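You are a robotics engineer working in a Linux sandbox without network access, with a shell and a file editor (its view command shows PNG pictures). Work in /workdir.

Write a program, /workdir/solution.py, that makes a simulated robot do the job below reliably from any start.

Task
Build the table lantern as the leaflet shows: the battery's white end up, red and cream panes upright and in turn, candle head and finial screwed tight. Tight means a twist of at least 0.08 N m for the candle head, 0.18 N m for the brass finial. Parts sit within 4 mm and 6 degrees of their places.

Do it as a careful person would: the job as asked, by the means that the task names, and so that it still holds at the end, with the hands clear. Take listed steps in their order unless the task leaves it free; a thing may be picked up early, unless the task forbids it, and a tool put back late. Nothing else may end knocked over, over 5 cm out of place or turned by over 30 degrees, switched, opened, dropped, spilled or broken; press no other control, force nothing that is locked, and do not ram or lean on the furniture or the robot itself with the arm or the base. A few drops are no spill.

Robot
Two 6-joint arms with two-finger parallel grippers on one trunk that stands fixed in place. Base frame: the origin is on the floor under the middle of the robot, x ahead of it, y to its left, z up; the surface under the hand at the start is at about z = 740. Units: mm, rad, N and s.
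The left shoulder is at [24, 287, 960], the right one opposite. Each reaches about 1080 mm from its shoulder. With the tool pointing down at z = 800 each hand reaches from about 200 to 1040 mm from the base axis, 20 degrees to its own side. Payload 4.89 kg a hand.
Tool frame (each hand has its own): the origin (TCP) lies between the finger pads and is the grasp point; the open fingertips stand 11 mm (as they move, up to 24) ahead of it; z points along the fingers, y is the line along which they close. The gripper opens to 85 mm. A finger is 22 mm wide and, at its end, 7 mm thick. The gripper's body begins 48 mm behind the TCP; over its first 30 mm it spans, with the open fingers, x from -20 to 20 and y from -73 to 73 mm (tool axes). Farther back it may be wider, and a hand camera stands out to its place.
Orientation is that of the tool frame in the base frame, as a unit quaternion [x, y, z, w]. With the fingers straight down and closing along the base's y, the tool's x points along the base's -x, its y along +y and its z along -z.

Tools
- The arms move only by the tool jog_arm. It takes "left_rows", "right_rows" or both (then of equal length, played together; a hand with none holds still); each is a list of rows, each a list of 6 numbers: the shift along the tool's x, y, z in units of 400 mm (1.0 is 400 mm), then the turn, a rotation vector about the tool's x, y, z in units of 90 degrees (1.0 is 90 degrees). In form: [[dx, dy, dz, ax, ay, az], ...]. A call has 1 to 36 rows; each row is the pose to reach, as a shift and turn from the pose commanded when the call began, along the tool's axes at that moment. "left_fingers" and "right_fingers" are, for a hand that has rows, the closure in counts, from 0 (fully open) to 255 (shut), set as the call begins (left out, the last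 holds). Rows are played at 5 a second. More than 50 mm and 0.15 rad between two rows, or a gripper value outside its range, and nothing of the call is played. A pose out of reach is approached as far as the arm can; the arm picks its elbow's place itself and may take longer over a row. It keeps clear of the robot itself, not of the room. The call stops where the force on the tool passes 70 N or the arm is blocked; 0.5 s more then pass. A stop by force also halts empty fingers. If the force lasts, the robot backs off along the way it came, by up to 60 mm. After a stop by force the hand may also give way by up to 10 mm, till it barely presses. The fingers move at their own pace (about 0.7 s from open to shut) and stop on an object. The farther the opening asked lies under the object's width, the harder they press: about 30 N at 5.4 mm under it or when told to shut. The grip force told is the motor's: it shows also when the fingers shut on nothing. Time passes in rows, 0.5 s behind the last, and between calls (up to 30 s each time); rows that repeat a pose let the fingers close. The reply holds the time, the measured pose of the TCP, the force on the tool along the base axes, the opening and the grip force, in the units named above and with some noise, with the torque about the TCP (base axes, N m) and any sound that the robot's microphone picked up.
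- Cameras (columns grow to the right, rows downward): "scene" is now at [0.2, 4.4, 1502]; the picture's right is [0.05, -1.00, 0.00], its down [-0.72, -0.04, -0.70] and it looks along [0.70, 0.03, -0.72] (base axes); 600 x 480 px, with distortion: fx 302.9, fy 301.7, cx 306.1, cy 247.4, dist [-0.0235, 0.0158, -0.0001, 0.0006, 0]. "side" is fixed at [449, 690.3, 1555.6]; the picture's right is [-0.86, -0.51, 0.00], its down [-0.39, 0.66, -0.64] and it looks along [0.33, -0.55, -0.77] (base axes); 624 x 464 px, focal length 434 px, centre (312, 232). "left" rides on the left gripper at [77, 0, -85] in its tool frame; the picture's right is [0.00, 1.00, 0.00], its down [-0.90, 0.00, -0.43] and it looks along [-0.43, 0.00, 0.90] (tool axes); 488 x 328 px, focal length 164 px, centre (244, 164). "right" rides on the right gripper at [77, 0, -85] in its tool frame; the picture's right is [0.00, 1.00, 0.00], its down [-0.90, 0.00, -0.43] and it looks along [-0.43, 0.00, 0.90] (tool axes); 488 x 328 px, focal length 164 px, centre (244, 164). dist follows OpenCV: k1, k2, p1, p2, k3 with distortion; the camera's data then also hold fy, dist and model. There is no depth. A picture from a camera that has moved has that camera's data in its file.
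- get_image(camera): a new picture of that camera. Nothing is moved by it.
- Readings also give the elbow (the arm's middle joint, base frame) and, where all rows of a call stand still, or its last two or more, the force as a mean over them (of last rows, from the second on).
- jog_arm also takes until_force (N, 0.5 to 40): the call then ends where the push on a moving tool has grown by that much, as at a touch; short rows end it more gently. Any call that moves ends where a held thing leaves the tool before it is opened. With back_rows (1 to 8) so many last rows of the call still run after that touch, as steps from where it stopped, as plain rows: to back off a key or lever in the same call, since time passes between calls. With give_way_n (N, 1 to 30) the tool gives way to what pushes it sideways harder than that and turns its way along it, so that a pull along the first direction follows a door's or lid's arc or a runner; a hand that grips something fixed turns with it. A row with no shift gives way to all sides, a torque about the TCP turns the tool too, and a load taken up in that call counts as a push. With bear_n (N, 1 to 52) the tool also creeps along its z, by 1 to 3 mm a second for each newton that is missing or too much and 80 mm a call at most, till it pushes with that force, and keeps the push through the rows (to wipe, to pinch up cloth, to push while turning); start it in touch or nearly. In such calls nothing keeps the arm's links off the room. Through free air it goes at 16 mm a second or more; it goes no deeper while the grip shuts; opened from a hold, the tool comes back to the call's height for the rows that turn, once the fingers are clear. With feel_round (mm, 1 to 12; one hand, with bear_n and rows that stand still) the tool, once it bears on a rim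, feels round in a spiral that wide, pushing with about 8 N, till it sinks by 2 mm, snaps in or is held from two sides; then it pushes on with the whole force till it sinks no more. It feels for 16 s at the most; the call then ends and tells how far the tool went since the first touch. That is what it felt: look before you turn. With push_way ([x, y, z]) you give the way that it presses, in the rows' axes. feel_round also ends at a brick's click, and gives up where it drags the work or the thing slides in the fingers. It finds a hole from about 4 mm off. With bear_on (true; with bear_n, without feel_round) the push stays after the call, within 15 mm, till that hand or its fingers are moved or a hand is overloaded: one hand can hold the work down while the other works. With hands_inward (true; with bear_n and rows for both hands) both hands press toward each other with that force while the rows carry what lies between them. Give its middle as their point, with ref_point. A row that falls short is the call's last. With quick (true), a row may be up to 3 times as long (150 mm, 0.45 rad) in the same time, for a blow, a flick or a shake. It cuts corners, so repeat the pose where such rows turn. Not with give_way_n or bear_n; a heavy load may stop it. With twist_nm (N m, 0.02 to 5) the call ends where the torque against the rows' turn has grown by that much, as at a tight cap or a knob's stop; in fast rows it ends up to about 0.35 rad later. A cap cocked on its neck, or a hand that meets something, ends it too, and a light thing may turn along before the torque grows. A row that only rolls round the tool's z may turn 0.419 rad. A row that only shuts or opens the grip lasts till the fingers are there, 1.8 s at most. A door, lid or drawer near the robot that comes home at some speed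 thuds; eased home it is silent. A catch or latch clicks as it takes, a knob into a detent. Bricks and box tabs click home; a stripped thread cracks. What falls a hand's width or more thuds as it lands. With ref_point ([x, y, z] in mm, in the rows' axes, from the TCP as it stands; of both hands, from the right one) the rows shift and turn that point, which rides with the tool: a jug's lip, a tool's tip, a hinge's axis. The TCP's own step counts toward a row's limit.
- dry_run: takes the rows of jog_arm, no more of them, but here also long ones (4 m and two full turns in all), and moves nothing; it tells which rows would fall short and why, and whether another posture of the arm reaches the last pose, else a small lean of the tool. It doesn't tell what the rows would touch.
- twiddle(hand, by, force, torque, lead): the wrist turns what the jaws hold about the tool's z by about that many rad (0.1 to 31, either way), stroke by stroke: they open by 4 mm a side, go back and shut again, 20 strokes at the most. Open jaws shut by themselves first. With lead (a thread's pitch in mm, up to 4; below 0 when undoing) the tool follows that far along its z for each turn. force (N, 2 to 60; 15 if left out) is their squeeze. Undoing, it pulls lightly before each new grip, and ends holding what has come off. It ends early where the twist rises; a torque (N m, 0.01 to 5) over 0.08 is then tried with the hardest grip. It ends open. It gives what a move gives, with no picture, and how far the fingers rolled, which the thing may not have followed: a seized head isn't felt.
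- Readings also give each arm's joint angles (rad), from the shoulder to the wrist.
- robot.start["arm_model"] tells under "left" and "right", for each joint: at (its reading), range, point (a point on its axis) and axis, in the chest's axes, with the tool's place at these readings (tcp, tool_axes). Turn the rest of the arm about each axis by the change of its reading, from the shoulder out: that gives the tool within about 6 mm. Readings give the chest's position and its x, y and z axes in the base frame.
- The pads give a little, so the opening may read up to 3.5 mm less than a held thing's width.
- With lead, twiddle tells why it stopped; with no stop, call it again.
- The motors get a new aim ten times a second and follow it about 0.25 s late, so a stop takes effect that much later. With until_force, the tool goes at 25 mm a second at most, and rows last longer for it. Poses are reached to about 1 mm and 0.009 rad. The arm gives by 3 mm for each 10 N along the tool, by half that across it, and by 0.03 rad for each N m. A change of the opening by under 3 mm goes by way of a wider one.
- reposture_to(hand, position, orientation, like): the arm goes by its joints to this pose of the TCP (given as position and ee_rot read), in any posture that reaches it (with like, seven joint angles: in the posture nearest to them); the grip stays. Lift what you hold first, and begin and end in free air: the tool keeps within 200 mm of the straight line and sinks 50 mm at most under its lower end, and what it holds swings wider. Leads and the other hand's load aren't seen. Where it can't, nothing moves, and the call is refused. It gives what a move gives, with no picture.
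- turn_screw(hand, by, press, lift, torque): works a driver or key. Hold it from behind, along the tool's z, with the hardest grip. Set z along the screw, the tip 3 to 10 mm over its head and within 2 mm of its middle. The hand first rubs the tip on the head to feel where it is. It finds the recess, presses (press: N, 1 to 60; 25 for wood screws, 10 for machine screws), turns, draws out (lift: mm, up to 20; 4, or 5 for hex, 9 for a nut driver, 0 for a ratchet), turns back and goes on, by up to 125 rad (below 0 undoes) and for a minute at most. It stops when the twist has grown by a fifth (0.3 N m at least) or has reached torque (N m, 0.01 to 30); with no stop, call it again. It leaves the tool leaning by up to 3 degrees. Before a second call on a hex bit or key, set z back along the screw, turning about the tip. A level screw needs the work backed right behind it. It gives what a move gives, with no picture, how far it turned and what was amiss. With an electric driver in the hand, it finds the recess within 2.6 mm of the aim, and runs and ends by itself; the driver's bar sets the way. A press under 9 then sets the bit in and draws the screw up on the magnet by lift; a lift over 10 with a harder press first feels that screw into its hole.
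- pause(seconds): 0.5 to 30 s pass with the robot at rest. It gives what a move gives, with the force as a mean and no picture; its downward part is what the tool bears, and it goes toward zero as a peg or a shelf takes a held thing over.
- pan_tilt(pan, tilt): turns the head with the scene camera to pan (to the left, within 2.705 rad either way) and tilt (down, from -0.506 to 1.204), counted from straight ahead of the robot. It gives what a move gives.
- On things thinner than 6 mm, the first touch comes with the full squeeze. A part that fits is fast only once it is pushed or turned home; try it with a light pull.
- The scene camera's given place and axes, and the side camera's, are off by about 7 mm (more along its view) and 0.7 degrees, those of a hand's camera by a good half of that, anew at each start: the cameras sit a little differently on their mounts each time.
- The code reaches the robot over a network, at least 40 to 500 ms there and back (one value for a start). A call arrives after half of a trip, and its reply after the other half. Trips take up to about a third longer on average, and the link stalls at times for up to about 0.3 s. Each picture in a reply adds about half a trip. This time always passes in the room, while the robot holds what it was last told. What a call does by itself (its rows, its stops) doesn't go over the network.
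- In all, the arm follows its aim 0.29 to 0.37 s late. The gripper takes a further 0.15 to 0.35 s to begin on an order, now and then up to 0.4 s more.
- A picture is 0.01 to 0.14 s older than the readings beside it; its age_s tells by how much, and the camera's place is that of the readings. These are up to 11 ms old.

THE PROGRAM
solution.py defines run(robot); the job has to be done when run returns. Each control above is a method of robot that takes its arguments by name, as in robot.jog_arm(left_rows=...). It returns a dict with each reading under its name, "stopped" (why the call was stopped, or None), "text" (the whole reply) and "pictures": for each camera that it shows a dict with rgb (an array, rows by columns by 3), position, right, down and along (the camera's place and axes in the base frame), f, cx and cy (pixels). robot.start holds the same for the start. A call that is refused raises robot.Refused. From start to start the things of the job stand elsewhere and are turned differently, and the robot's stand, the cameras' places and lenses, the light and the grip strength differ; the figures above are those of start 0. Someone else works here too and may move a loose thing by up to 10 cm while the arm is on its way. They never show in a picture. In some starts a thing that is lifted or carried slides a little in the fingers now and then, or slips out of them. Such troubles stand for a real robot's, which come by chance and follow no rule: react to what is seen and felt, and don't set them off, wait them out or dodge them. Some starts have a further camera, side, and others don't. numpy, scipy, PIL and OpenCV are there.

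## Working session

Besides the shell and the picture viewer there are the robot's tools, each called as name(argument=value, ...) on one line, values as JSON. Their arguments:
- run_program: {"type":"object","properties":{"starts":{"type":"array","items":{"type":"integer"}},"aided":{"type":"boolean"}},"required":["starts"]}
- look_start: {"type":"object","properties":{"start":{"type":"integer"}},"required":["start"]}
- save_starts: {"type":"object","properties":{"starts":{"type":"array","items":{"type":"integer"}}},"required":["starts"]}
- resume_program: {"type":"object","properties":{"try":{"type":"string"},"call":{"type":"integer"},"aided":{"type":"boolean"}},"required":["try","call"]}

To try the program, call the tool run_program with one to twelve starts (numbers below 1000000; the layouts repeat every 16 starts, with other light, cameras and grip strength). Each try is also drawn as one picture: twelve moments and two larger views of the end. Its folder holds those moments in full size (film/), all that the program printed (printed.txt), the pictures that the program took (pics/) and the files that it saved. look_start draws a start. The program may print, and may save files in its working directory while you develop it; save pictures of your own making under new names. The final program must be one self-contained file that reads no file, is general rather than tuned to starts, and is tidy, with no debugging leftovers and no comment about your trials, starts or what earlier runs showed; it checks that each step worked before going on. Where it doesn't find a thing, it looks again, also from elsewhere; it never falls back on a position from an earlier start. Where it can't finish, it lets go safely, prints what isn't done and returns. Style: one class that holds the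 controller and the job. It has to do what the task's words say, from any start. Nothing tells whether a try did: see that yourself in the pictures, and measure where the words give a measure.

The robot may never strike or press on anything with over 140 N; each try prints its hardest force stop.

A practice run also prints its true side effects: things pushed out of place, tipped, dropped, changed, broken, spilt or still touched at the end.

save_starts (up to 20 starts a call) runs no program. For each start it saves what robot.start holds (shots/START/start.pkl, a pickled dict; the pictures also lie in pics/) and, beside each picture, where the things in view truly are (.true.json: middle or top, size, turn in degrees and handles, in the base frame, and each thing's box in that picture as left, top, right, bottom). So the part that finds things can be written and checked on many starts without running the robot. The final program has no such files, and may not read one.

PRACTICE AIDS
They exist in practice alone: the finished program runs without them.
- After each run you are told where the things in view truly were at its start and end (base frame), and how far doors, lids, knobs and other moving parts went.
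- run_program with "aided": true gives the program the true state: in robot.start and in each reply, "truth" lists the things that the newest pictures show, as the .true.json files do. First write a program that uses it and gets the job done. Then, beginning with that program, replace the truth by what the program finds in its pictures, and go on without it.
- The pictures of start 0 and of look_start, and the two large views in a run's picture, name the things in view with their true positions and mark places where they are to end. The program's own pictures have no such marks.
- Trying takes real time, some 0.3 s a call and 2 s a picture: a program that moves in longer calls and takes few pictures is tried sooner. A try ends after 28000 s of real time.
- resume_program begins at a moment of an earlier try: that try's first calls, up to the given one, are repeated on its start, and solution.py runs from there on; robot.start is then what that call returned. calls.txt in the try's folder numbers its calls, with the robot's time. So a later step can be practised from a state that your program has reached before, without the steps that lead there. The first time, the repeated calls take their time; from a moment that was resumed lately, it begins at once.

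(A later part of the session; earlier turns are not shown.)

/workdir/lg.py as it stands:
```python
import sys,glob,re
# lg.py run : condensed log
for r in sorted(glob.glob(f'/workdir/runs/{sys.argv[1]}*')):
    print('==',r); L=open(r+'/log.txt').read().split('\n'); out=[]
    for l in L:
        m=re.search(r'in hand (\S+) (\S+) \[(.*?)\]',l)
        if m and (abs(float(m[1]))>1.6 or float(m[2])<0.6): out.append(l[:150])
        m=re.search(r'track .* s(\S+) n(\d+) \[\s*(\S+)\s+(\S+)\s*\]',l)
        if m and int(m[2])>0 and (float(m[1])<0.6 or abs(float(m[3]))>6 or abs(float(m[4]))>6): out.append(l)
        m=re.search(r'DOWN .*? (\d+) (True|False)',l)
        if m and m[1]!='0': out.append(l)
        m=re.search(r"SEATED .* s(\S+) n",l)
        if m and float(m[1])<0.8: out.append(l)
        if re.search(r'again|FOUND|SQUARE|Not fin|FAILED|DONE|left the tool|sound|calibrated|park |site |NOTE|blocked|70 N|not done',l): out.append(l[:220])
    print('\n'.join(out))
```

```bash
cd /workdir && sed -n 1,420p src/c_controller.py
```

```text
# ---------------------------------------------------------------- the job

def grip_rule(heights, width, yaws=range(0, 360, 15), tilts=(0, 15, 30), spare=24, lift=12, toppled=None):
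    """Where and how a standing part is pinched, how much wider the jaws open, how far it is lifted,
    and the height, width and spare opening of the pinch if it has toppled."""
    return Record(heights=heights, width=width, yaws=yaws, tilts=tilts, spare=spare, lift=lift,
                  toppled=toppled or (heights[0], width, 16))


def seat_rule(entry, force, short=4.0, twist=None, lead=None):
    """The height from which a part goes straight down, its push, how far short it may stop,
    and for a screwed part the twist (N m) that it is given and its thread's pitch."""
    return Record(entry=entry, force=force, short=short, twist=twist, lead=lead)


def new_part(kind, pose, frame):
    """A thing on the table. Its frame is the rack or base that it sits in, its origin where it was taken."""
    return Record(kind=kind, pose=pose, frame=frame, missing=False, tight=False, looks=LOOKS.get(kind),
                  origin=Record(frame=frame, pose=pose))


def top_of(part):
    return carry(part.pose, MODELS[part.kind].skin)[:, 2].max()


GRIPS = {
    "base": grip_rule((48,), 25),
    "battery": grip_rule((42,), 14, toppled=(35, 14, 16)),
    "candle head": grip_rule((26,), 34, tilts=(0,)),
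    "chimney": grip_rule((86,), 53, spare=22, toppled=(76, 53, 16)),
    "post": grip_rule((120, 127), 19, yaws=(60, 90, 120, 240, 270, 300), spare=11, lift=30,
                      toppled=(105, 20, 20)),
    "pane": grip_rule((106, 114, 122), 4, yaws=(0, 180), spare=14, lift=28, toppled=(105, 60, 11)),
    "crown": grip_rule((42,), 24, yaws=range(0, 360, 60)),
    "roof": grip_rule((46,), 46, yaws=range(0, 360, 60), tilts=(0,)),
    "finial": grip_rule((19.5,), 26, tilts=(0,), toppled=(18, 26, 22)),
}
SEATS = {
    "battery": seat_rule(65, 6, short=12),
    "candle head": seat_rule(81, 5, short=8, twist=0.13, lead=1.5),
    "chimney": seat_rule(120, 6, short=3),
    "post": seat_rule(26, 10),
    "pane": seat_rule(152.5, 6, short=55),
    "crown": seat_rule(152.5, 10, short=3),
    "roof": seat_rule(220, 8),
    "finial": seat_rule(220.5, 5, short=10.5, twist=0.26, lead=1.25),
}
CONTENTS = {kind: 6 if kind in ("post", "pane") else 1 for kind in SEATS}
RACKS = {"post rack": Record(member="post", seats=POST_RACK, pitch=70, play=(1.2, 1.2, 0, 0.7, 0.7, 1.5)),
         "pane rack": Record(member="pane", seats=PANE_RACK, pitch=35, play=(0.8, 0.5, 0, 2.5, 0.3, 0.5))}
PROBES = [(0, 0), (0, 0), (0, 1.5), (0, -1.5), (1.5, 0), (-1.5, 0), (0, 0),
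          (1.5, 2.6), (-1.5, -2.6), (-1.5, 2.6), (1.5, -2.6), (3, 0), (-3, 0)]
SURVEY_OFFSETS = [(0, 0), (110, -90), (-60, 80), (60, 150)]
SAFE_HEIGHT = TABLE + 200
EDGE_GRIP_GAP = 42
ATTEMPTS = 7


def standing_grasps(kind):
    """The ways to pinch a part that stands; tool is the tool's pose in the part's frame."""
    rule = GRIPS[kind]
    for height, tilt, yaw in itertools.product(rule.heights, rule.tilts, rule.yaws):
        cost = tilt + 2.5 * (height - rule.heights[0]) + 8 * (kind == "post" and yaw % 180 != 90)
        tool = shift(z=height) @ downward(yaw, tilt) @ shift(z=12 - fingertips(rule.width))
        yield Record(tool=tool, pinch=UP * height, width=rule.width, slack=3,
                     opening=rule.width + rule.spare, cost=cost)


def toppled_grasps(kind, pose):
    """The ways to pinch a part that lies in this pose: slanted near its top, or straight anywhere."""
    (top, width, spare), shape = GRIPS[kind].toppled, MODELS[kind]
    across = pose[:3, 0] if kind == "pane" else unit(np.cross(UP, pose[:3, 2]))
    ways = ring(12, 1, 0) @ pose[:3, :3].T if kind != "pane" and abs(pose[2, 2]) > 0.9 else (across, -across)
    pinches = [(top, tilt) for tilt in (0, 15, 30, 45, 58, -15, -30, -45, -58)]
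    pinches += [(height, tilt) for height in (0.6 * top, 0.2 * top) for tilt in (0, 30, -30)]
    for way, (height, tilt), opening in itertools.product(ways, pinches, (width + spare, width + 7)):
        tool, down = shift(*carry(pose, UP * height)), unit(way * way[2] - UP)
        tool[:3, :3] = np.c_[np.cross(way, down), way, down]
        tool = tool @ turn("y", -tilt) @ shift(z=12 - fingertips(width))
        lowest = carry(tool, np.concatenate(hand_solids(width)[:2]))[:, 2].min()
        tool = inverse(pose) @ shift(z=max(0.0, TABLE - 0.3 - lowest)) @ tool
        palm = [planes_of(solid) for solid in hand_solids(width)[6:]]
        if clearance(carry(inverse(tool), shape.skin), 0, palm) > 2:
            cost = 0.5 * abs(tilt) + 12 * (tilt < 0) + 25 * (height != top) + 25 * (opening < width + spare)
            yield Record(tool=tool, pinch=UP * height, width=width, slack=10, opening=opening, cost=cost)


class LanternBuilder:
    """Controls the two arms and builds the lantern with them."""

    def __init__(self, robot):
        self.robot = robot
        self.readings = dict(robot.start)
        self.aim = {hand: self.tool(hand) for hand in HANDS}
        self.lenses = {hand: Record(error=np.zeros(7), white=None) for hand in HANDS}
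        self.parts = {}
        self.held = None
        self.breakage = False
        self.overview = []
        self.table = None
        self.wall = np.inf

    # ------------------------------------------------------------ moving

    def call(self, control, **arguments):
        reply = getattr(self.robot, control)(**arguments)
        self.readings.update(reply)
        self.breakage |= "crash" in reply["text"]
        if self.held:
            self.set_pose(self.held.part, self.tool(self.held.hand) @ self.held.pose)
        return reply

    def tool(self, hand):
        rotation = Rotation.from_quat(self.readings[hand + "_ee_rot"])
        return twist(self.readings[hand + "_position"], rotation.as_rotvec())

    def opening(self, hand):
        return float(np.clip(self.readings[hand + "_grip_width"], 0, 85))

    def loaded(self, hand):
        return bool(self.held) and self.held.hand == hand

    def play(self, hand, poses, **options):
        """Takes the tool through the poses. Gives the reason if the move was stopped."""
        stopped = None
        while poses and not stopped:
            batch, poses = poses[:20], poses[20:]
            steps = [inverse(self.aim[hand]) @ pose for pose in batch]
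            rows = [np.r_[step[:3, 3] / 400, rotvec_of(step) / (np.pi / 2)].tolist() for step in steps]
            stopped = self.call("jog_arm", **{hand + "_rows": rows}, **options)["stopped"]
            miss = inverse(batch[-1]) @ self.tool(hand)
            arrived = np.linalg.norm(miss[:3, 3]) < 5 and np.linalg.norm(rotvec_of(miss)) < 0.02
            self.aim[hand] = batch[-1] if arrived and not stopped else self.tool(hand)
            if self.loaded(hand) and not self.holding(stopped):
                kind, self.held = self.held.part.kind, None
                raise RuntimeError(f"the {kind} slipped out of the fingers")
            if poses and not arrived and not stopped:
                self.note("  SHORT", P(batch[-1]), P(self.aim[hand]), self.readings[hand + "_joint angles"])  # dev
                if np.linalg.norm(miss[:3, 3]) > 40:
                    raise RuntimeError(f"the {hand} arm does not follow")
                poses = straight_way(hand, self.aim[hand], poses[0], 30) + poses[1:]
        return stopped

    def holding(self, stopped):
        """Whether the last move's readings say that the part is still in the fingers."""
        narrowed = self.held.width - self.opening(self.held.hand)
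        return "left the tool" not in (stopped or "") and narrowed < min(self.held.width / 2, 9)

    def glide(self, hand, *goals, step=40):
        """Moves through free air, in straight lines from goal to goal."""
        poses = [self.aim[hand]]
        for goal in goals:
            poses += straight_way(hand, poses[-1], goal, step)
        stopped = self.play(hand, poses[1:] + poses[-1:])
        if stopped:
            raise RuntimeError(f"the {hand} arm was stopped: {stopped}")

    def feel(self, hand, goal, force, step):
        """Moves toward the goal until the tool meets this force. Tells whether it did."""
        return bool(self.play(hand, straight_way(hand, self.aim[hand], goal, step), until_force=force))

    def rise(self, hand, height, step=12):
        self.glide(hand, shift(z=height) @ self.aim[hand], step=step)

    def lower(self, hand, depth, force, step=2.5):
        return self.feel(hand, shift(z=-depth) @ self.aim[hand], force, step)

    def settle(self, hand, goal, tip=(0, 0, 0), tolerance=0.6):
        """Corrects the tool's pose until a point that rides with it is where the goal puts it."""
        for _ in range(8):
            tool = self.tool(hand)
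            miss, lean = carry(goal, tip) - carry(tool, tip), rotvec_of(goal @ inverse(tool))
            if np.hypot(*miss[:2]) < tolerance and abs(miss[2]) < 1.2 and np.linalg.norm(lean) < 0.009:
                break
            self.aim[hand] = tool
            better = nudged(tool, np.r_[miss, lean * (np.linalg.norm(lean) > 0.005)], carry(tool, tip))
            self.play(hand, straight_way(hand, tool, better, 10))
            tolerance += 0.04
        self.aim[hand] = self.tool(hand)

    def set_jaws(self, hand, opening):
        counts = int(np.clip(round(255 * (1 - opening / 85.5)), 0, 255))
        self.play(hand, [self.aim[hand]] * 2, **{hand + "_fingers": counts})

    def room(self, hand, pose, opening, solids):
        """The distance from the hand, the wrist and what is held to the table, the wall and solids."""
        points, room = hand_skin(int(np.ceil(opening / 2) * 2))
        if self.loaded(hand):
            skin = carry(self.held.pose, MODELS[self.held.part.kind].skin)
            points, room = np.r_[points, skin], np.r_[room, np.full(len(skin), 2)]
        points, room = np.r_[carry(pose, points), posture(hand, pose).joints], np.r_[room, 65, 65, 65]
        heights = points[:, 2] - TABLE
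        fingertip = room == 0
        least = min(np.where(fingertip, 20 * (heights + 1), heights - room).min(),
                    (self.wall - points[:, 1] - room).min())
        return min(least, clearance(points, room, solids)) if least > -3 else least

    def reachable(self, hand, pose):
        """The pose, drawn in as far as the arm's reach and the wall on the left need."""
        for _ in range(2):
            pose = shift(y=min(0.0, self.wall - 75 - posture(hand, pose).joints[:, 1].max())) @ pose
        return within_reach(hand, pose)

    def travel(self, hand, goal):
        """Parks the other hand and takes this one to the goal, or as near as it can get."""
        self.park(HANDS[hand == "left"])
        self.cross(hand, self.reachable(hand, goal))

    def park(self, hand):
        if np.linalg.norm(self.aim[hand][:3, 3] - PARKED[hand][:3, 3]) > 20:
            self.cross(hand, PARKED[hand])

    def detour(self, hand, ends):
        """Poses to pass between two ends if the straight way strains the arm or comes near the wall."""
        def excess(poses):
            legs = zip([ends[0], *poses], [*poses, ends[1]])
            stances = [posture(hand, pose) for leg in legs for pose in straight_way(hand, *leg, 30)]
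            return max(max(stance.joints[:, 1].max() - self.wall + 72, 5 * (stance.bend - 53),
                           abs(stance.roll) - 174, -15 - stance.spare, 0) for stance in stances)

        if not excess([]):
            return []
        plumb = [self.reachable(hand, shift(*pose[:3, 3]) @ downward(yaw_of(pose))) for pose in ends]
        options = [[shift(y=-aside) @ pose for pose in poses] for aside, poses in
                   ((0, []), (40, ends), (90, ends), (0, plumb), (60, plumb), (140, plumb))]
        return min(options, key=lambda poses: excess(poses) // 2)

    def cross(self, hand, goal):
        """Goes up, across and down to the goal, by the lowest way that is well clear."""
        start, opening, loaded = self.aim[hand], self.opening(hand), self.loaded(hand)
        solids, margin = self.obstacles(), 35 if loaded and self.held.part.kind == "pane" else 22
        ends = min(25, *(self.room(hand, pose, opening, solids) - 3 for pose in (start, goal)))
        lowest = max(start[2, 3], goal[2, 3])
        if not loaded and np.linalg.norm((goal - start)[:2, 3]) > 30:
            lowest = max(lowest, SAFE_HEIGHT)
        best = None
        for height in lowest + np.array([0, 15, 30, 60, 90, 120, 160, 200, 250]):
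            tops = [self.reachable(hand, shift(z=height - pose[2, 3]) @ pose) for pose in (start, goal)]
            tops[1:1] = self.detour(hand, tops)
            up, *across, down = (min(self.room(hand, pose, opening, solids)
                                     for pose in straight_way(hand, *leg, 30))
                                 for leg in zip([start, *tops], [*tops, goal]))
            spare = min(min(across) - margin, min(up, down) - ends)
            if best is None or spare > best[0] + 0.5:
                best = spare, min(across), tops
            if spare >= 0:
                break
        if best[1] < 3:
            raise RuntimeError(f"the {hand} arm finds no clear way")
        self.glide(hand, *best[2], goal, step=28 if loaded else 45)

    def skim(self, place):
        """Feels its way toward a place with the held part low over the table, as far as that is clear."""
        held, hand, solids = self.held, self.held.hand, self.obstacles()
        lift = TABLE + self.headroom(held.part, held.grasp) - held.part.pose[2, 3]
        first, way = shift(z=max(lift, 0)) @ self.aim[hand], (place - held.part.pose[:3, 3]) * (1, 1, 0)

        def clear(pose):
            return attainable(hand, pose) and all(
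                self.room(hand, shift(z=height) @ pose, held.width, solids) > 11 for height in (0, 70, 140))

        poses = [shift(*unit(way) * length) @ first for length in np.arange(0, np.linalg.norm(way), 10)]
        poses = list(itertools.takewhile(clear, poses))
        if len(poses) > 2:
            self.glide(hand, first, step=12)
            self.feel(hand, poses[-1], 4, 10)

    # ------------------------------------------------------------ what is where

    def members(self, frame):
        return [part for part in self.parts.values() if part.frame is frame]

    def shape_of(self, frame):
        return assembly(MODELS[frame.kind], [(MODELS[part.kind], inverse(frame.pose) @ part.pose)
                                             for part in self.members(frame)])

    def set_pose(self, frame, pose):
        for part in self.members(frame):
            part.pose = pose @ inverse(frame.pose) @ part.pose
        frame.pose = pose

    def others(self, *left_out):
        return [part for part in self.parts.values()
                if not any(one is part or one is part.frame for one in left_out)]

    def obstacles(self, *left_out, with_held=False):
        left_out += (self.held.part,) if self.held and not with_held else ()
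        return [planes for part in self.others(*left_out)
                for planes in carried_planes(MODELS[part.kind], part.pose)]

    def free_table(self, *movable):
        """For each cell, its distance from the table's rim and from all but the movable parts."""
        free = self.table > 0
        for part in self.others(*movable):
            sides = ConvexHull(carry(part.pose, MODELS[part.kind].skin)[:, :2]).equations
            free &= (GRID[..., :2] @ sides[:, :2].T + sides[:, 2]).max(axis=-1) > 0
        return depth_inside(free)

    def free_places(self, part, hand):
        """Upright poses at some roomy places on the table, well within the hand's reach."""
        need, room = MODELS[part.kind].radius + 10, self.free_table(part)
        merit = (np.minimum(room, max(75, need + 15)) - 20 * np.maximum(need - room, 0)
                 - 0.4 * np.maximum(away(SHOULDERS[hand]) - 660, 0) - 0.01 * away(part.pose[:3, 3])
                 - 2 * np.maximum(GRID[..., 1] - self.wall + 230, 0))
        spots, least = [], merit.max() - 100
        while len(spots) < 6 and merit.max() > least:
            spots.append(GRID.reshape(-1, 3)[merit.argmax()])
            merit[away(spots[-1]) < 55] = -np.inf
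        return [upright(*spot, yaw) for spot in spots for yaw in range(0, 360, 20)]

    # ------------------------------------------------------------ looking

    def look(self, hand):
        picture = self.robot.get_image(camera=hand)["pictures"][hand]
        view = make_view(picture, self.lenses[hand], self.opening(hand))
        if self.loaded(hand):
            self.set_pose(self.held.part, view.tool @ self.held.pose)
        return view

    def look_from(self, hand, pose):
        self.travel(hand, pose)
        if self.opening(hand) < 80 and not self.loaded(hand):
            self.set_jaws(hand, 85)
        return self.look(hand)

    def survey(self, offset=(0, 0)):
        """Looks over the whole table from high up, with both hands."""
        def station(hand, x, y, tilt):
            return self.look_from(hand, shift(x + offset[0], y + offset[1], 1110) @ downward(0, tilt))

        self.overview = [station("right", 620, -300, 12), station("right", 650, -20, 8),
                         station("left", 600, 120, 12), station("left", 730, 400, 5)]
        if self.table is None:
            corner = table_corner(self.overview)
            self.table = np.minimum(GRID[..., :2] - corner, corner + TABLE_SIZE - GRID[..., :2]).min(axis=-1)
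            self.wall = corner[1] + TABLE_SIZE[1] + 15
        self.overview.append(station("left", 600, min(self.wall - 190, 640), 12))

    def candidates(self, part, views, near=False):
        """Fits at the places on the table where the views may show the part standing, best first."""
        shape, others = self.shape_of(part), self.others(part)
        solids = self.obstacles(part, with_held=True)

        def allowed(places):
            free = on_grid(self.table, places) > -10
            if near:
                free &= np.linalg.norm((places - part.pose[:3, 3])[:, :2], axis=1) < 130
            return free & (distances(places + (0, 0, 5), solids).min(axis=0) > min(shape.radius / 2, 20))

        masked = [without(view, others) for view in views] if shape.radius < 50 else views
        count = 1 if shape.radius > 50 else 2 if near else 5
        found = []
        for colour, pose in colour_candidates(shape, yaw_of(part.pose), masked, allowed, count):
            fit = self.fit_in_place(part, pose, views, 8)
            self.note("  candidate", part.kind, round(colour, 2), fit)  # dev
            if colour > 0.15 and fit.support > 0.35:
                found.append((colour + fit.support, fit))
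        return [fit for _, fit in sorted(found, key=lambda entry: -entry[0])]

    def fit_in_place(self, part, pose, views, spread):
        """Fits a resting thing that may be shifted and turned a little from a pose."""
        shape = self.shape_of(part) if standing(pose) else LOOSE_MODELS[part.kind]
        solids = self.obstacles(part, with_held=True)
        yaw = min(spread / 2, 3) * bool(shape.period) if standing(pose) else spread * 50 / shape.height
        spread = freedom(spread, spread, yaw=yaw)
        if part.kind not in RACKS:
            return fit_pose(shape, pose, views, spread, solids, (0, 0, shape.height / 2))
        fit = self.fit_rack(part, pose, views, spread, solids)
        for step in (RACKS[part.kind].pitch, -RACKS[part.kind].pitch):
            other = self.fit_rack(part, fit.pose @ shift(y=step), views, spread, solids)
            while sureness(other) > sureness(fit):
                fit, other = other, self.fit_rack(part, other.pose @ shift(y=step), views, spread, solids)
        return fit

    def fit_rack(self, rack, pose, views, spread, solids):
        """Fits a rack, and then each part as it stands in it. The support is that of them all."""
        shape, member = MODELS[rack.kind], MODELS[RACKS[rack.kind].member]
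        seats = [inverse(rack.pose) @ part.pose for part in self.members(rack)]

        def cover(pose, but=None):
            return solids + [planes for seat in seats if seat is not but
                             for planes in carried_planes(member, pose @ seat)]

        fit = fit_pose(shape, pose, views, spread, cover(pose))
        fit.members = [fit_pose(member, fit.pose @ seat, views,
                                freedom(*RACKS[rack.kind].play, axes=fit.pose @ seat),
                                cover(fit.pose, seat) + carried_planes(shape, fit.pose)) for seat in seats]
        fit.seen, met = np.sum([(one.seen, one.seen * one.support) for one in [fit, *fit.members]], axis=0)
        fit.support = met / max(fit.seen, 6)
        return fit

    def track(self, part, view, spread=3.0):
        """Measures a resting thing anew, also if it has moved. Tells whether the view shows it."""
        fit = self.fit_in_place(part, part.pose, [view], spread)
        sure = 0.85 if part.kind in RACKS else 0.78 if MODELS[part.kind].radius < 35 else 0.6
        if fit.support < sure and fit.seen > 12 and standing(part.pose) and part.kind not in ("post", "pane"):
            self.note("  poor", part.kind, fit)  # dev
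            for found in self.candidates(part, [view], near=True):
                found = self.fit_in_place(part, found.pose, [view], spread)
                if found.support > max(fit.support + 0.05, 0.55) and found.seen > 12:
                    fit = found
        self.note("  track", part.kind, fit, fit.pose[:2, 3] - part.pose[:2, 3])  # dev
        if fit.support < (0.65 if part.kind in RACKS else 0.45):
            return False
        self.set_pose(part, fit.pose)
        for member, seen in zip(self.members(part), getattr(fit, "members", ())):
            self.note("  in rack", seen, seen.pose[:3, 3] - member.pose[:3, 3])  # dev
            member.missing = seen.support < 0.4 and seen.seen > 20
            if seen.support > 0.55 and seen.seen > 20:
                member.pose = seen.pose
        return True

    def viewpoint(self, hand, target, height, yaw, tilt=0):
        """A pose from which the hand looks along its fingers at the target; None if there is none."""
        pose = shift(*target) @ downward(yaw, tilt) @ shift(z=-height)
        if attainable(hand, pose) and self.room(hand, pose, self.opening(hand), self.obstacles()) > 20:
            return pose
        return None
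```

```bash
cd /workdir && python3 lg.py 035_start104 | cut -c1-220 | head -80; sed -n 1,400p runs/035_start108/log.txt | grep -n -E "^\[(5[0-9]|6[0-9]|7[0-9]|8[0-9]|9[0-9]|10[0-9]|11[0-9])\]" | cut -c1-200 | head -90
```

```text
== /workdir/runs/035_start104
[22]   track base (755.1,204.1,740.0 y28.8 l0.0) s0.46 n160 [-0.03  4.42]
[27]   track base (752.1,200.3,740.0 y28.5 l0.0) s0.48 n160 [-3.86 -0.53]
[30]   track base (754.7,202.5,740.0 y28.7 l0.0) s0.59 n169 [2.58 2.17]
[32]   track base (751.2,197.4,740.0 y28.8 l0.0) s0.54 n163 [-3.49 -5.03]
[34]   track base (756.5,196.7,740.0 y28.7 l0.0) s0.54 n163 [ 5.31 -0.74]
[36] calibrated left 10 [-0.47  0.77 -5.25 -3.7  -3.75 -4.31  0.15] [0.86 0.92]
[49] calibrated right 4 [-0.85 -2.49 -4.98  6.91 -3.8  -4.86  0.2 ] [0.88 0.9 ]
[60] site [650. 115. 740.] 91.86307327746675 664.1724173736817 796.4452272441589
[60] park chimney [ 755. -225.  740.] 299.72440286137976
[84] park finial [665. 305. 740.] 222.5721728944437
[152] calibrated right 10 [-1.19 -2.93 -5.28  4.5  -3.61 -4.96  0.25] [0.86 0.91]
[315]   in hand 3.75 0.86 [0.88] pinch [0.04 0.13 3.  ] foot [ 0.08 -0.06  3.  ] [ 0.09  0.02 -0.11]
[403]   in hand -0.0 0.31 [1.] pinch [0.14 0.14 0.09] foot [0.18 0.15 0.09] [-0.01  0.02  0.29]
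[421]     < jog_arm stopped in row 8 (right hand): the held thing left the tool; the commanded pose is now the measured one
the pane slipped out of the fingers; looking again
[438] FOUND pane (812.9,-6.0,804.5 y-170.5 l106.3) [871.96   4.56 786.96] 1.15 False
[469] FOUND pane (816.5,-13.5,790.4 y-18.9 l105.8) [876.29  -7.43 773.32] 1.29 False
[487] FOUND pane (816.5,-13.6,790.6 y160.7 l106.0) [876.21  -7.06 773.32] 1.3 False
[509] FOUND pane (820.1,-22.7,771.3 y103.7 l93.8) [881.64 -12.88 767.16] 1.19 False
[526] FOUND pane (819.5,-30.6,772.7 y94.4 l103.6) [879.93 -36.76 758.05] 1.3 False
[551] FOUND pane (821.8,-30.3,772.5 y97.9 l103.2) [881.57 -41.94 758.33] 1.31 False
[576] FOUND pane (822.7,-30.6,772.7 y96.1 l103.3) [882.29 -42.84 758.28] 1.32 False
no hand can take the pane to its place; looking again
[584] FOUND pane (822.2,-30.5,772.2 y97.7 l103.1) [881.84 -42.67 758.06] 1.3 False
[609] FOUND pane (824.4,-30.8,771.6 y-83.6 l102.7) [883.24 -46.72 757.87] 1.29 False
[633] FOUND pane (824.7,-30.8,771.5 y-84.3 l102.6) [883.48 -47.18 757.93] 1.28 False
[660] FOUND pane (825.2,-30.9,771.9 y-83.4 l103.0) [883.71 -47.6  757.84] 1.27 False
[685] FOUND pane (825.1,-31.0,771.2 y-83.7 l102.7) [883.68 -48.   757.49] 1.28 False
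[713] FOUND pane (826.9,-31.4,771.1 y95.5 l102.3) [884.39 -51.86 757.77] 1.31 False
[729] FOUND pane (827.2,-31.1,770.6 y96.6 l102.1) [884.5  -52.2  757.47] 1.28 False
no hand can take the pane to its place; looking again
[737] FOUND pane (827.0,-31.5,770.8 y94.1 l102.1) [884.37 -52.48 757.67] 1.32 False
[753] FOUND pane (832.2,-58.6,770.1 y93.1 l102.1) [886.91 -85.77 756.96] 1.3 False
[778] FOUND pane (836.6,-109.0,769.6 y93.0 l101.9) [ 895.32 -125.91  756.76] 1.31 False
[803] FOUND pane (836.4,-134.0,742.0 y74.4 l90.0) [ 896.51 -150.93  742.  ] 1.26 False
[827] FOUND pane (756.4,-233.9,742.0 y-175.1 l90.0) [ 699.48 -259.59  742.  ] 1.3 False
[901]   in hand 4.5 0.53 [0.95] pinch [0.09 0.22 4.76] foot [0.09 0.07 4.76] [ 0.08 -0.    0.15]
[907]   in hand -0.75 0.54 [1.] pinch [0.09 0.19 4.02] foot [0.09 0.05 4.02] [ 0.08 -0.    0.18]
the fingers met something at the pane; looking again
the fingers met something at the pane; looking again
[1000]   in hand 6.0 0.9 [0.95 0.95] pinch [0.25 0.12 6.  ] foot [0.26 0.13 6.  ] [-0.02  0.02  0.06]
[1018]   track roof (626.3,-112.7,740.0 y19.9 l0.0) s0.99 n125 [-1.76 -6.37]
[1031]   in hand 3.0 0.95 [0.98 0.98] pinch [0.8  0.08 1.39] foot [0.78 0.12 1.39] [-0.05 -0.03  0.12]
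[1077] SQUARE (652.1,115.1,740.0 y36.7 l0.0) s0.87 n128 (651.2,116.2,900.0 y35.5 l0.0) s0.92 n294 (-0.1,1.4,0.0 y-1.2 l0.0)
DONE 1081 cpu 289
35:[54]   track chimney (621.1,162.9,740.0 y-0.0 l0.0) s0.95 n51 [ 2.21 -0.28]
36:[54]   candidate candle head 0.94 (578.6,302.7,740.0 y-0.0 l0.0) s0.88 n115
37:[54]   candidate candle head 0.34 (507.7,515.2,740.0 y-0.0 l0.0) s0.29 n60
38:[54]   candidate candle head 0.26 (507.8,758.8,740.0 y-0.0 l0.0) s0.17 n29
39:[54]   candidate candle head 0.25 (575.3,164.0,740.0 y-0.0 l0.0) s0.17 n149
40:[54]   candidate candle head 0.26 (508.2,551.2,740.0 y-0.0 l0.0) s0.18 n63
41:[56]   poor candle head (579.6,302.1,740.0 y-0.0 l0.0) s0.74 n32
42:[56]   candidate candle head 0.48 (508.2,363.3,740.0 y-0.0 l0.0) s0.14 n32
43:[56]   candidate candle head 0.52 (651.6,188.6,740.0 y-0.0 l0.0) s0.00 n16
44:[56]   track candle head (579.6,302.1,740.0 y-0.0 l0.0) s0.74 n32 [ 0.99 -0.63]
45:[56]   candidate finial 0.82 (498.0,236.5,740.0 y-0.0 l0.0) s0.80 n185
46:[56]   candidate finial 0.72 (476.7,-349.0,740.0 y-0.0 l0.0) s0.28 n117
47:[56]   candidate finial 0.7 (476.7,294.4,740.0 y-0.0 l0.0) s0.21 n163
48:[56]   candidate finial 0.75 (478.0,-76.0,740.0 y-0.0 l0.0) s0.23 n152
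49:[56]   candidate finial 0.41 (797.1,-387.5,740.0 y-0.0 l0.0) s0.33 n102
50:[58]   track finial (498.6,236.5,740.0 y-0.0 l0.0) s0.90 n62 [ 0.6  -0.01]
51:[58]   candidate battery 0.79 (829.7,377.9,740.0 y-0.0 l0.0) s0.87 n128
52:[58]   candidate battery 0.04 (812.2,345.2,740.0 y-0.0 l0.0) s0.27 n124
53:[58]   candidate battery 0.04 (841.1,408.0,740.0 y-0.0 l0.0) s0.26 n128
54:[58]   candidate battery 0.0 (1182.6,-260.6,740.0 y-0.0 l0.0) s0.20 n62
55:[58]   candidate battery 0.0 (1182.3,-141.0,740.0 y-0.0 l0.0) s0.24 n60
56:[60]   track battery (832.0,377.4,740.0 y-0.0 l0.0) s0.87 n38 [ 2.31 -0.51]
57:[60] MARK found t 151.3
58:[60] site [630.  20. 740.] 97.151124920282 696.3476143421474 720.0694410957876
59:[60] park roof [ 640. -210.  740.] 192.4423732363399
60:[60] plan roof 1 6 ('left', '(-0.0,0.0,55.8 y-0.0 l180.0)', '(587.0,-25.0,795.8 y-25.9 l180.0)', 1)
61:[62]   track roof (584.6,-26.1,740.0 y-26.0 l0.0) s0.94 n126 [-2.31 -1.13]
62:[64]   track roof (584.6,-26.0,740.0 y-26.2 l0.0) s0.75 n121 [-0.    0.14]
63:[71]   gripped 46.7 31.6 [0.1, -0.2, 0.6]
64:[73]   in hand -1.5 1.07 [0.97 0.98] pinch [ 0.16 -0.16 -1.55] foot [ 0.11 -0.14 -1.55] [-0.02 -0.06  0.02]
65:[78]   in hand 0.0 1.09 [0.99 0.99] pinch [ 0.22 -0.19 -1.52] foot [ 0.13 -0.17 -1.52] [-0.03 -0.11  0.18]
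66:[80]     < jog_arm stopped in row 6 (left hand): touch
67:[80]   put down (639.0,-209.9,741.4 y-26.1 l0.3) [0.1, -0.1, -0.9]
68:[83]   track roof (639.0,-209.9,740.0 y-26.2 l0.0) s0.72 n119 [0.04 0.06]
69:[83] plan base 1 6 ('left', '(-0.0,0.0,60.1 y-0.0 l180.0)', '(773.6,233.8,800.1 y3.6 l180.0)', 0)
70:[86]   track base (773.5,234.2,740.0 y3.2 l0.0) s0.94 n154 [-0.08  0.37]
71:[88]   track base (773.6,234.1,740.0 y3.2 l0.0) s0.88 n152 [ 0.18 -0.13]
72:[92]   gripped 24.9 32.1 [0.8, 0.3, 0.9]
73:[94]   in hand 0.0 0.98 [0.84 0.84] pinch [-0.12 -0.01 -0.06] foot [-0.17 -0.04 -0.07] [ 0.03 -0.05  0.04]
74:[99]   in hand 0.0 1.0 [0.87 0.9 ] pinch [-0.13 -0.09 -0.03] foot [-0.21 -0.09 -0.03] [ 0.   -0.09 -0.01]
75:[101]     < jog_arm stopped in row 9 (left hand): touch
76:[101]   put down (628.7,20.9,740.2 y-22.6 l0.3) [0.1, -0.2, -5.7]
77:[104]   track base (628.6,20.6,740.0 y-22.5 l0.0) s0.90 n140 [-0.2  -0.17]
78:[107]   SHORT (628.6,20.6,1050.0 y27.0 l180.0) (626.9,25.2,1051.3 y27.0 l180.0) [0.48, 0.538, 0.0, 1.115, 1.653, 1.571, 0.007]
79:[109]   track base (628.1,20.3,740.0 y-22.1 l0.0) s0.97 n140 [-0.48 -0.22]
80:[111]   track base (628.1,21.0,740.0 y-22.2 l0.0) s0.95 n150 [-0.07  0.64]
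81:[113]   track base (629.0,21.1,740.0 y-22.3 l0.0) s0.96 n152 [0.88 0.1 ]
82:[115]   poor base (635.0,26.3,740.0 y-23.4 l0.0) s0.31 n159
83:[115]   candidate base 1.0 (580.2,-15.9,740.0 y-21.4 l0.0) s0.92 n150
84:[115]   track base (580.2,-15.9,740.0 y-21.5 l0.0) s0.91 n150 [-48.77 -37.03]
85:[117]   track base (580.3,-15.7,740.0 y-21.5 l0.0) s0.85 n168 [0.11 0.24]
```

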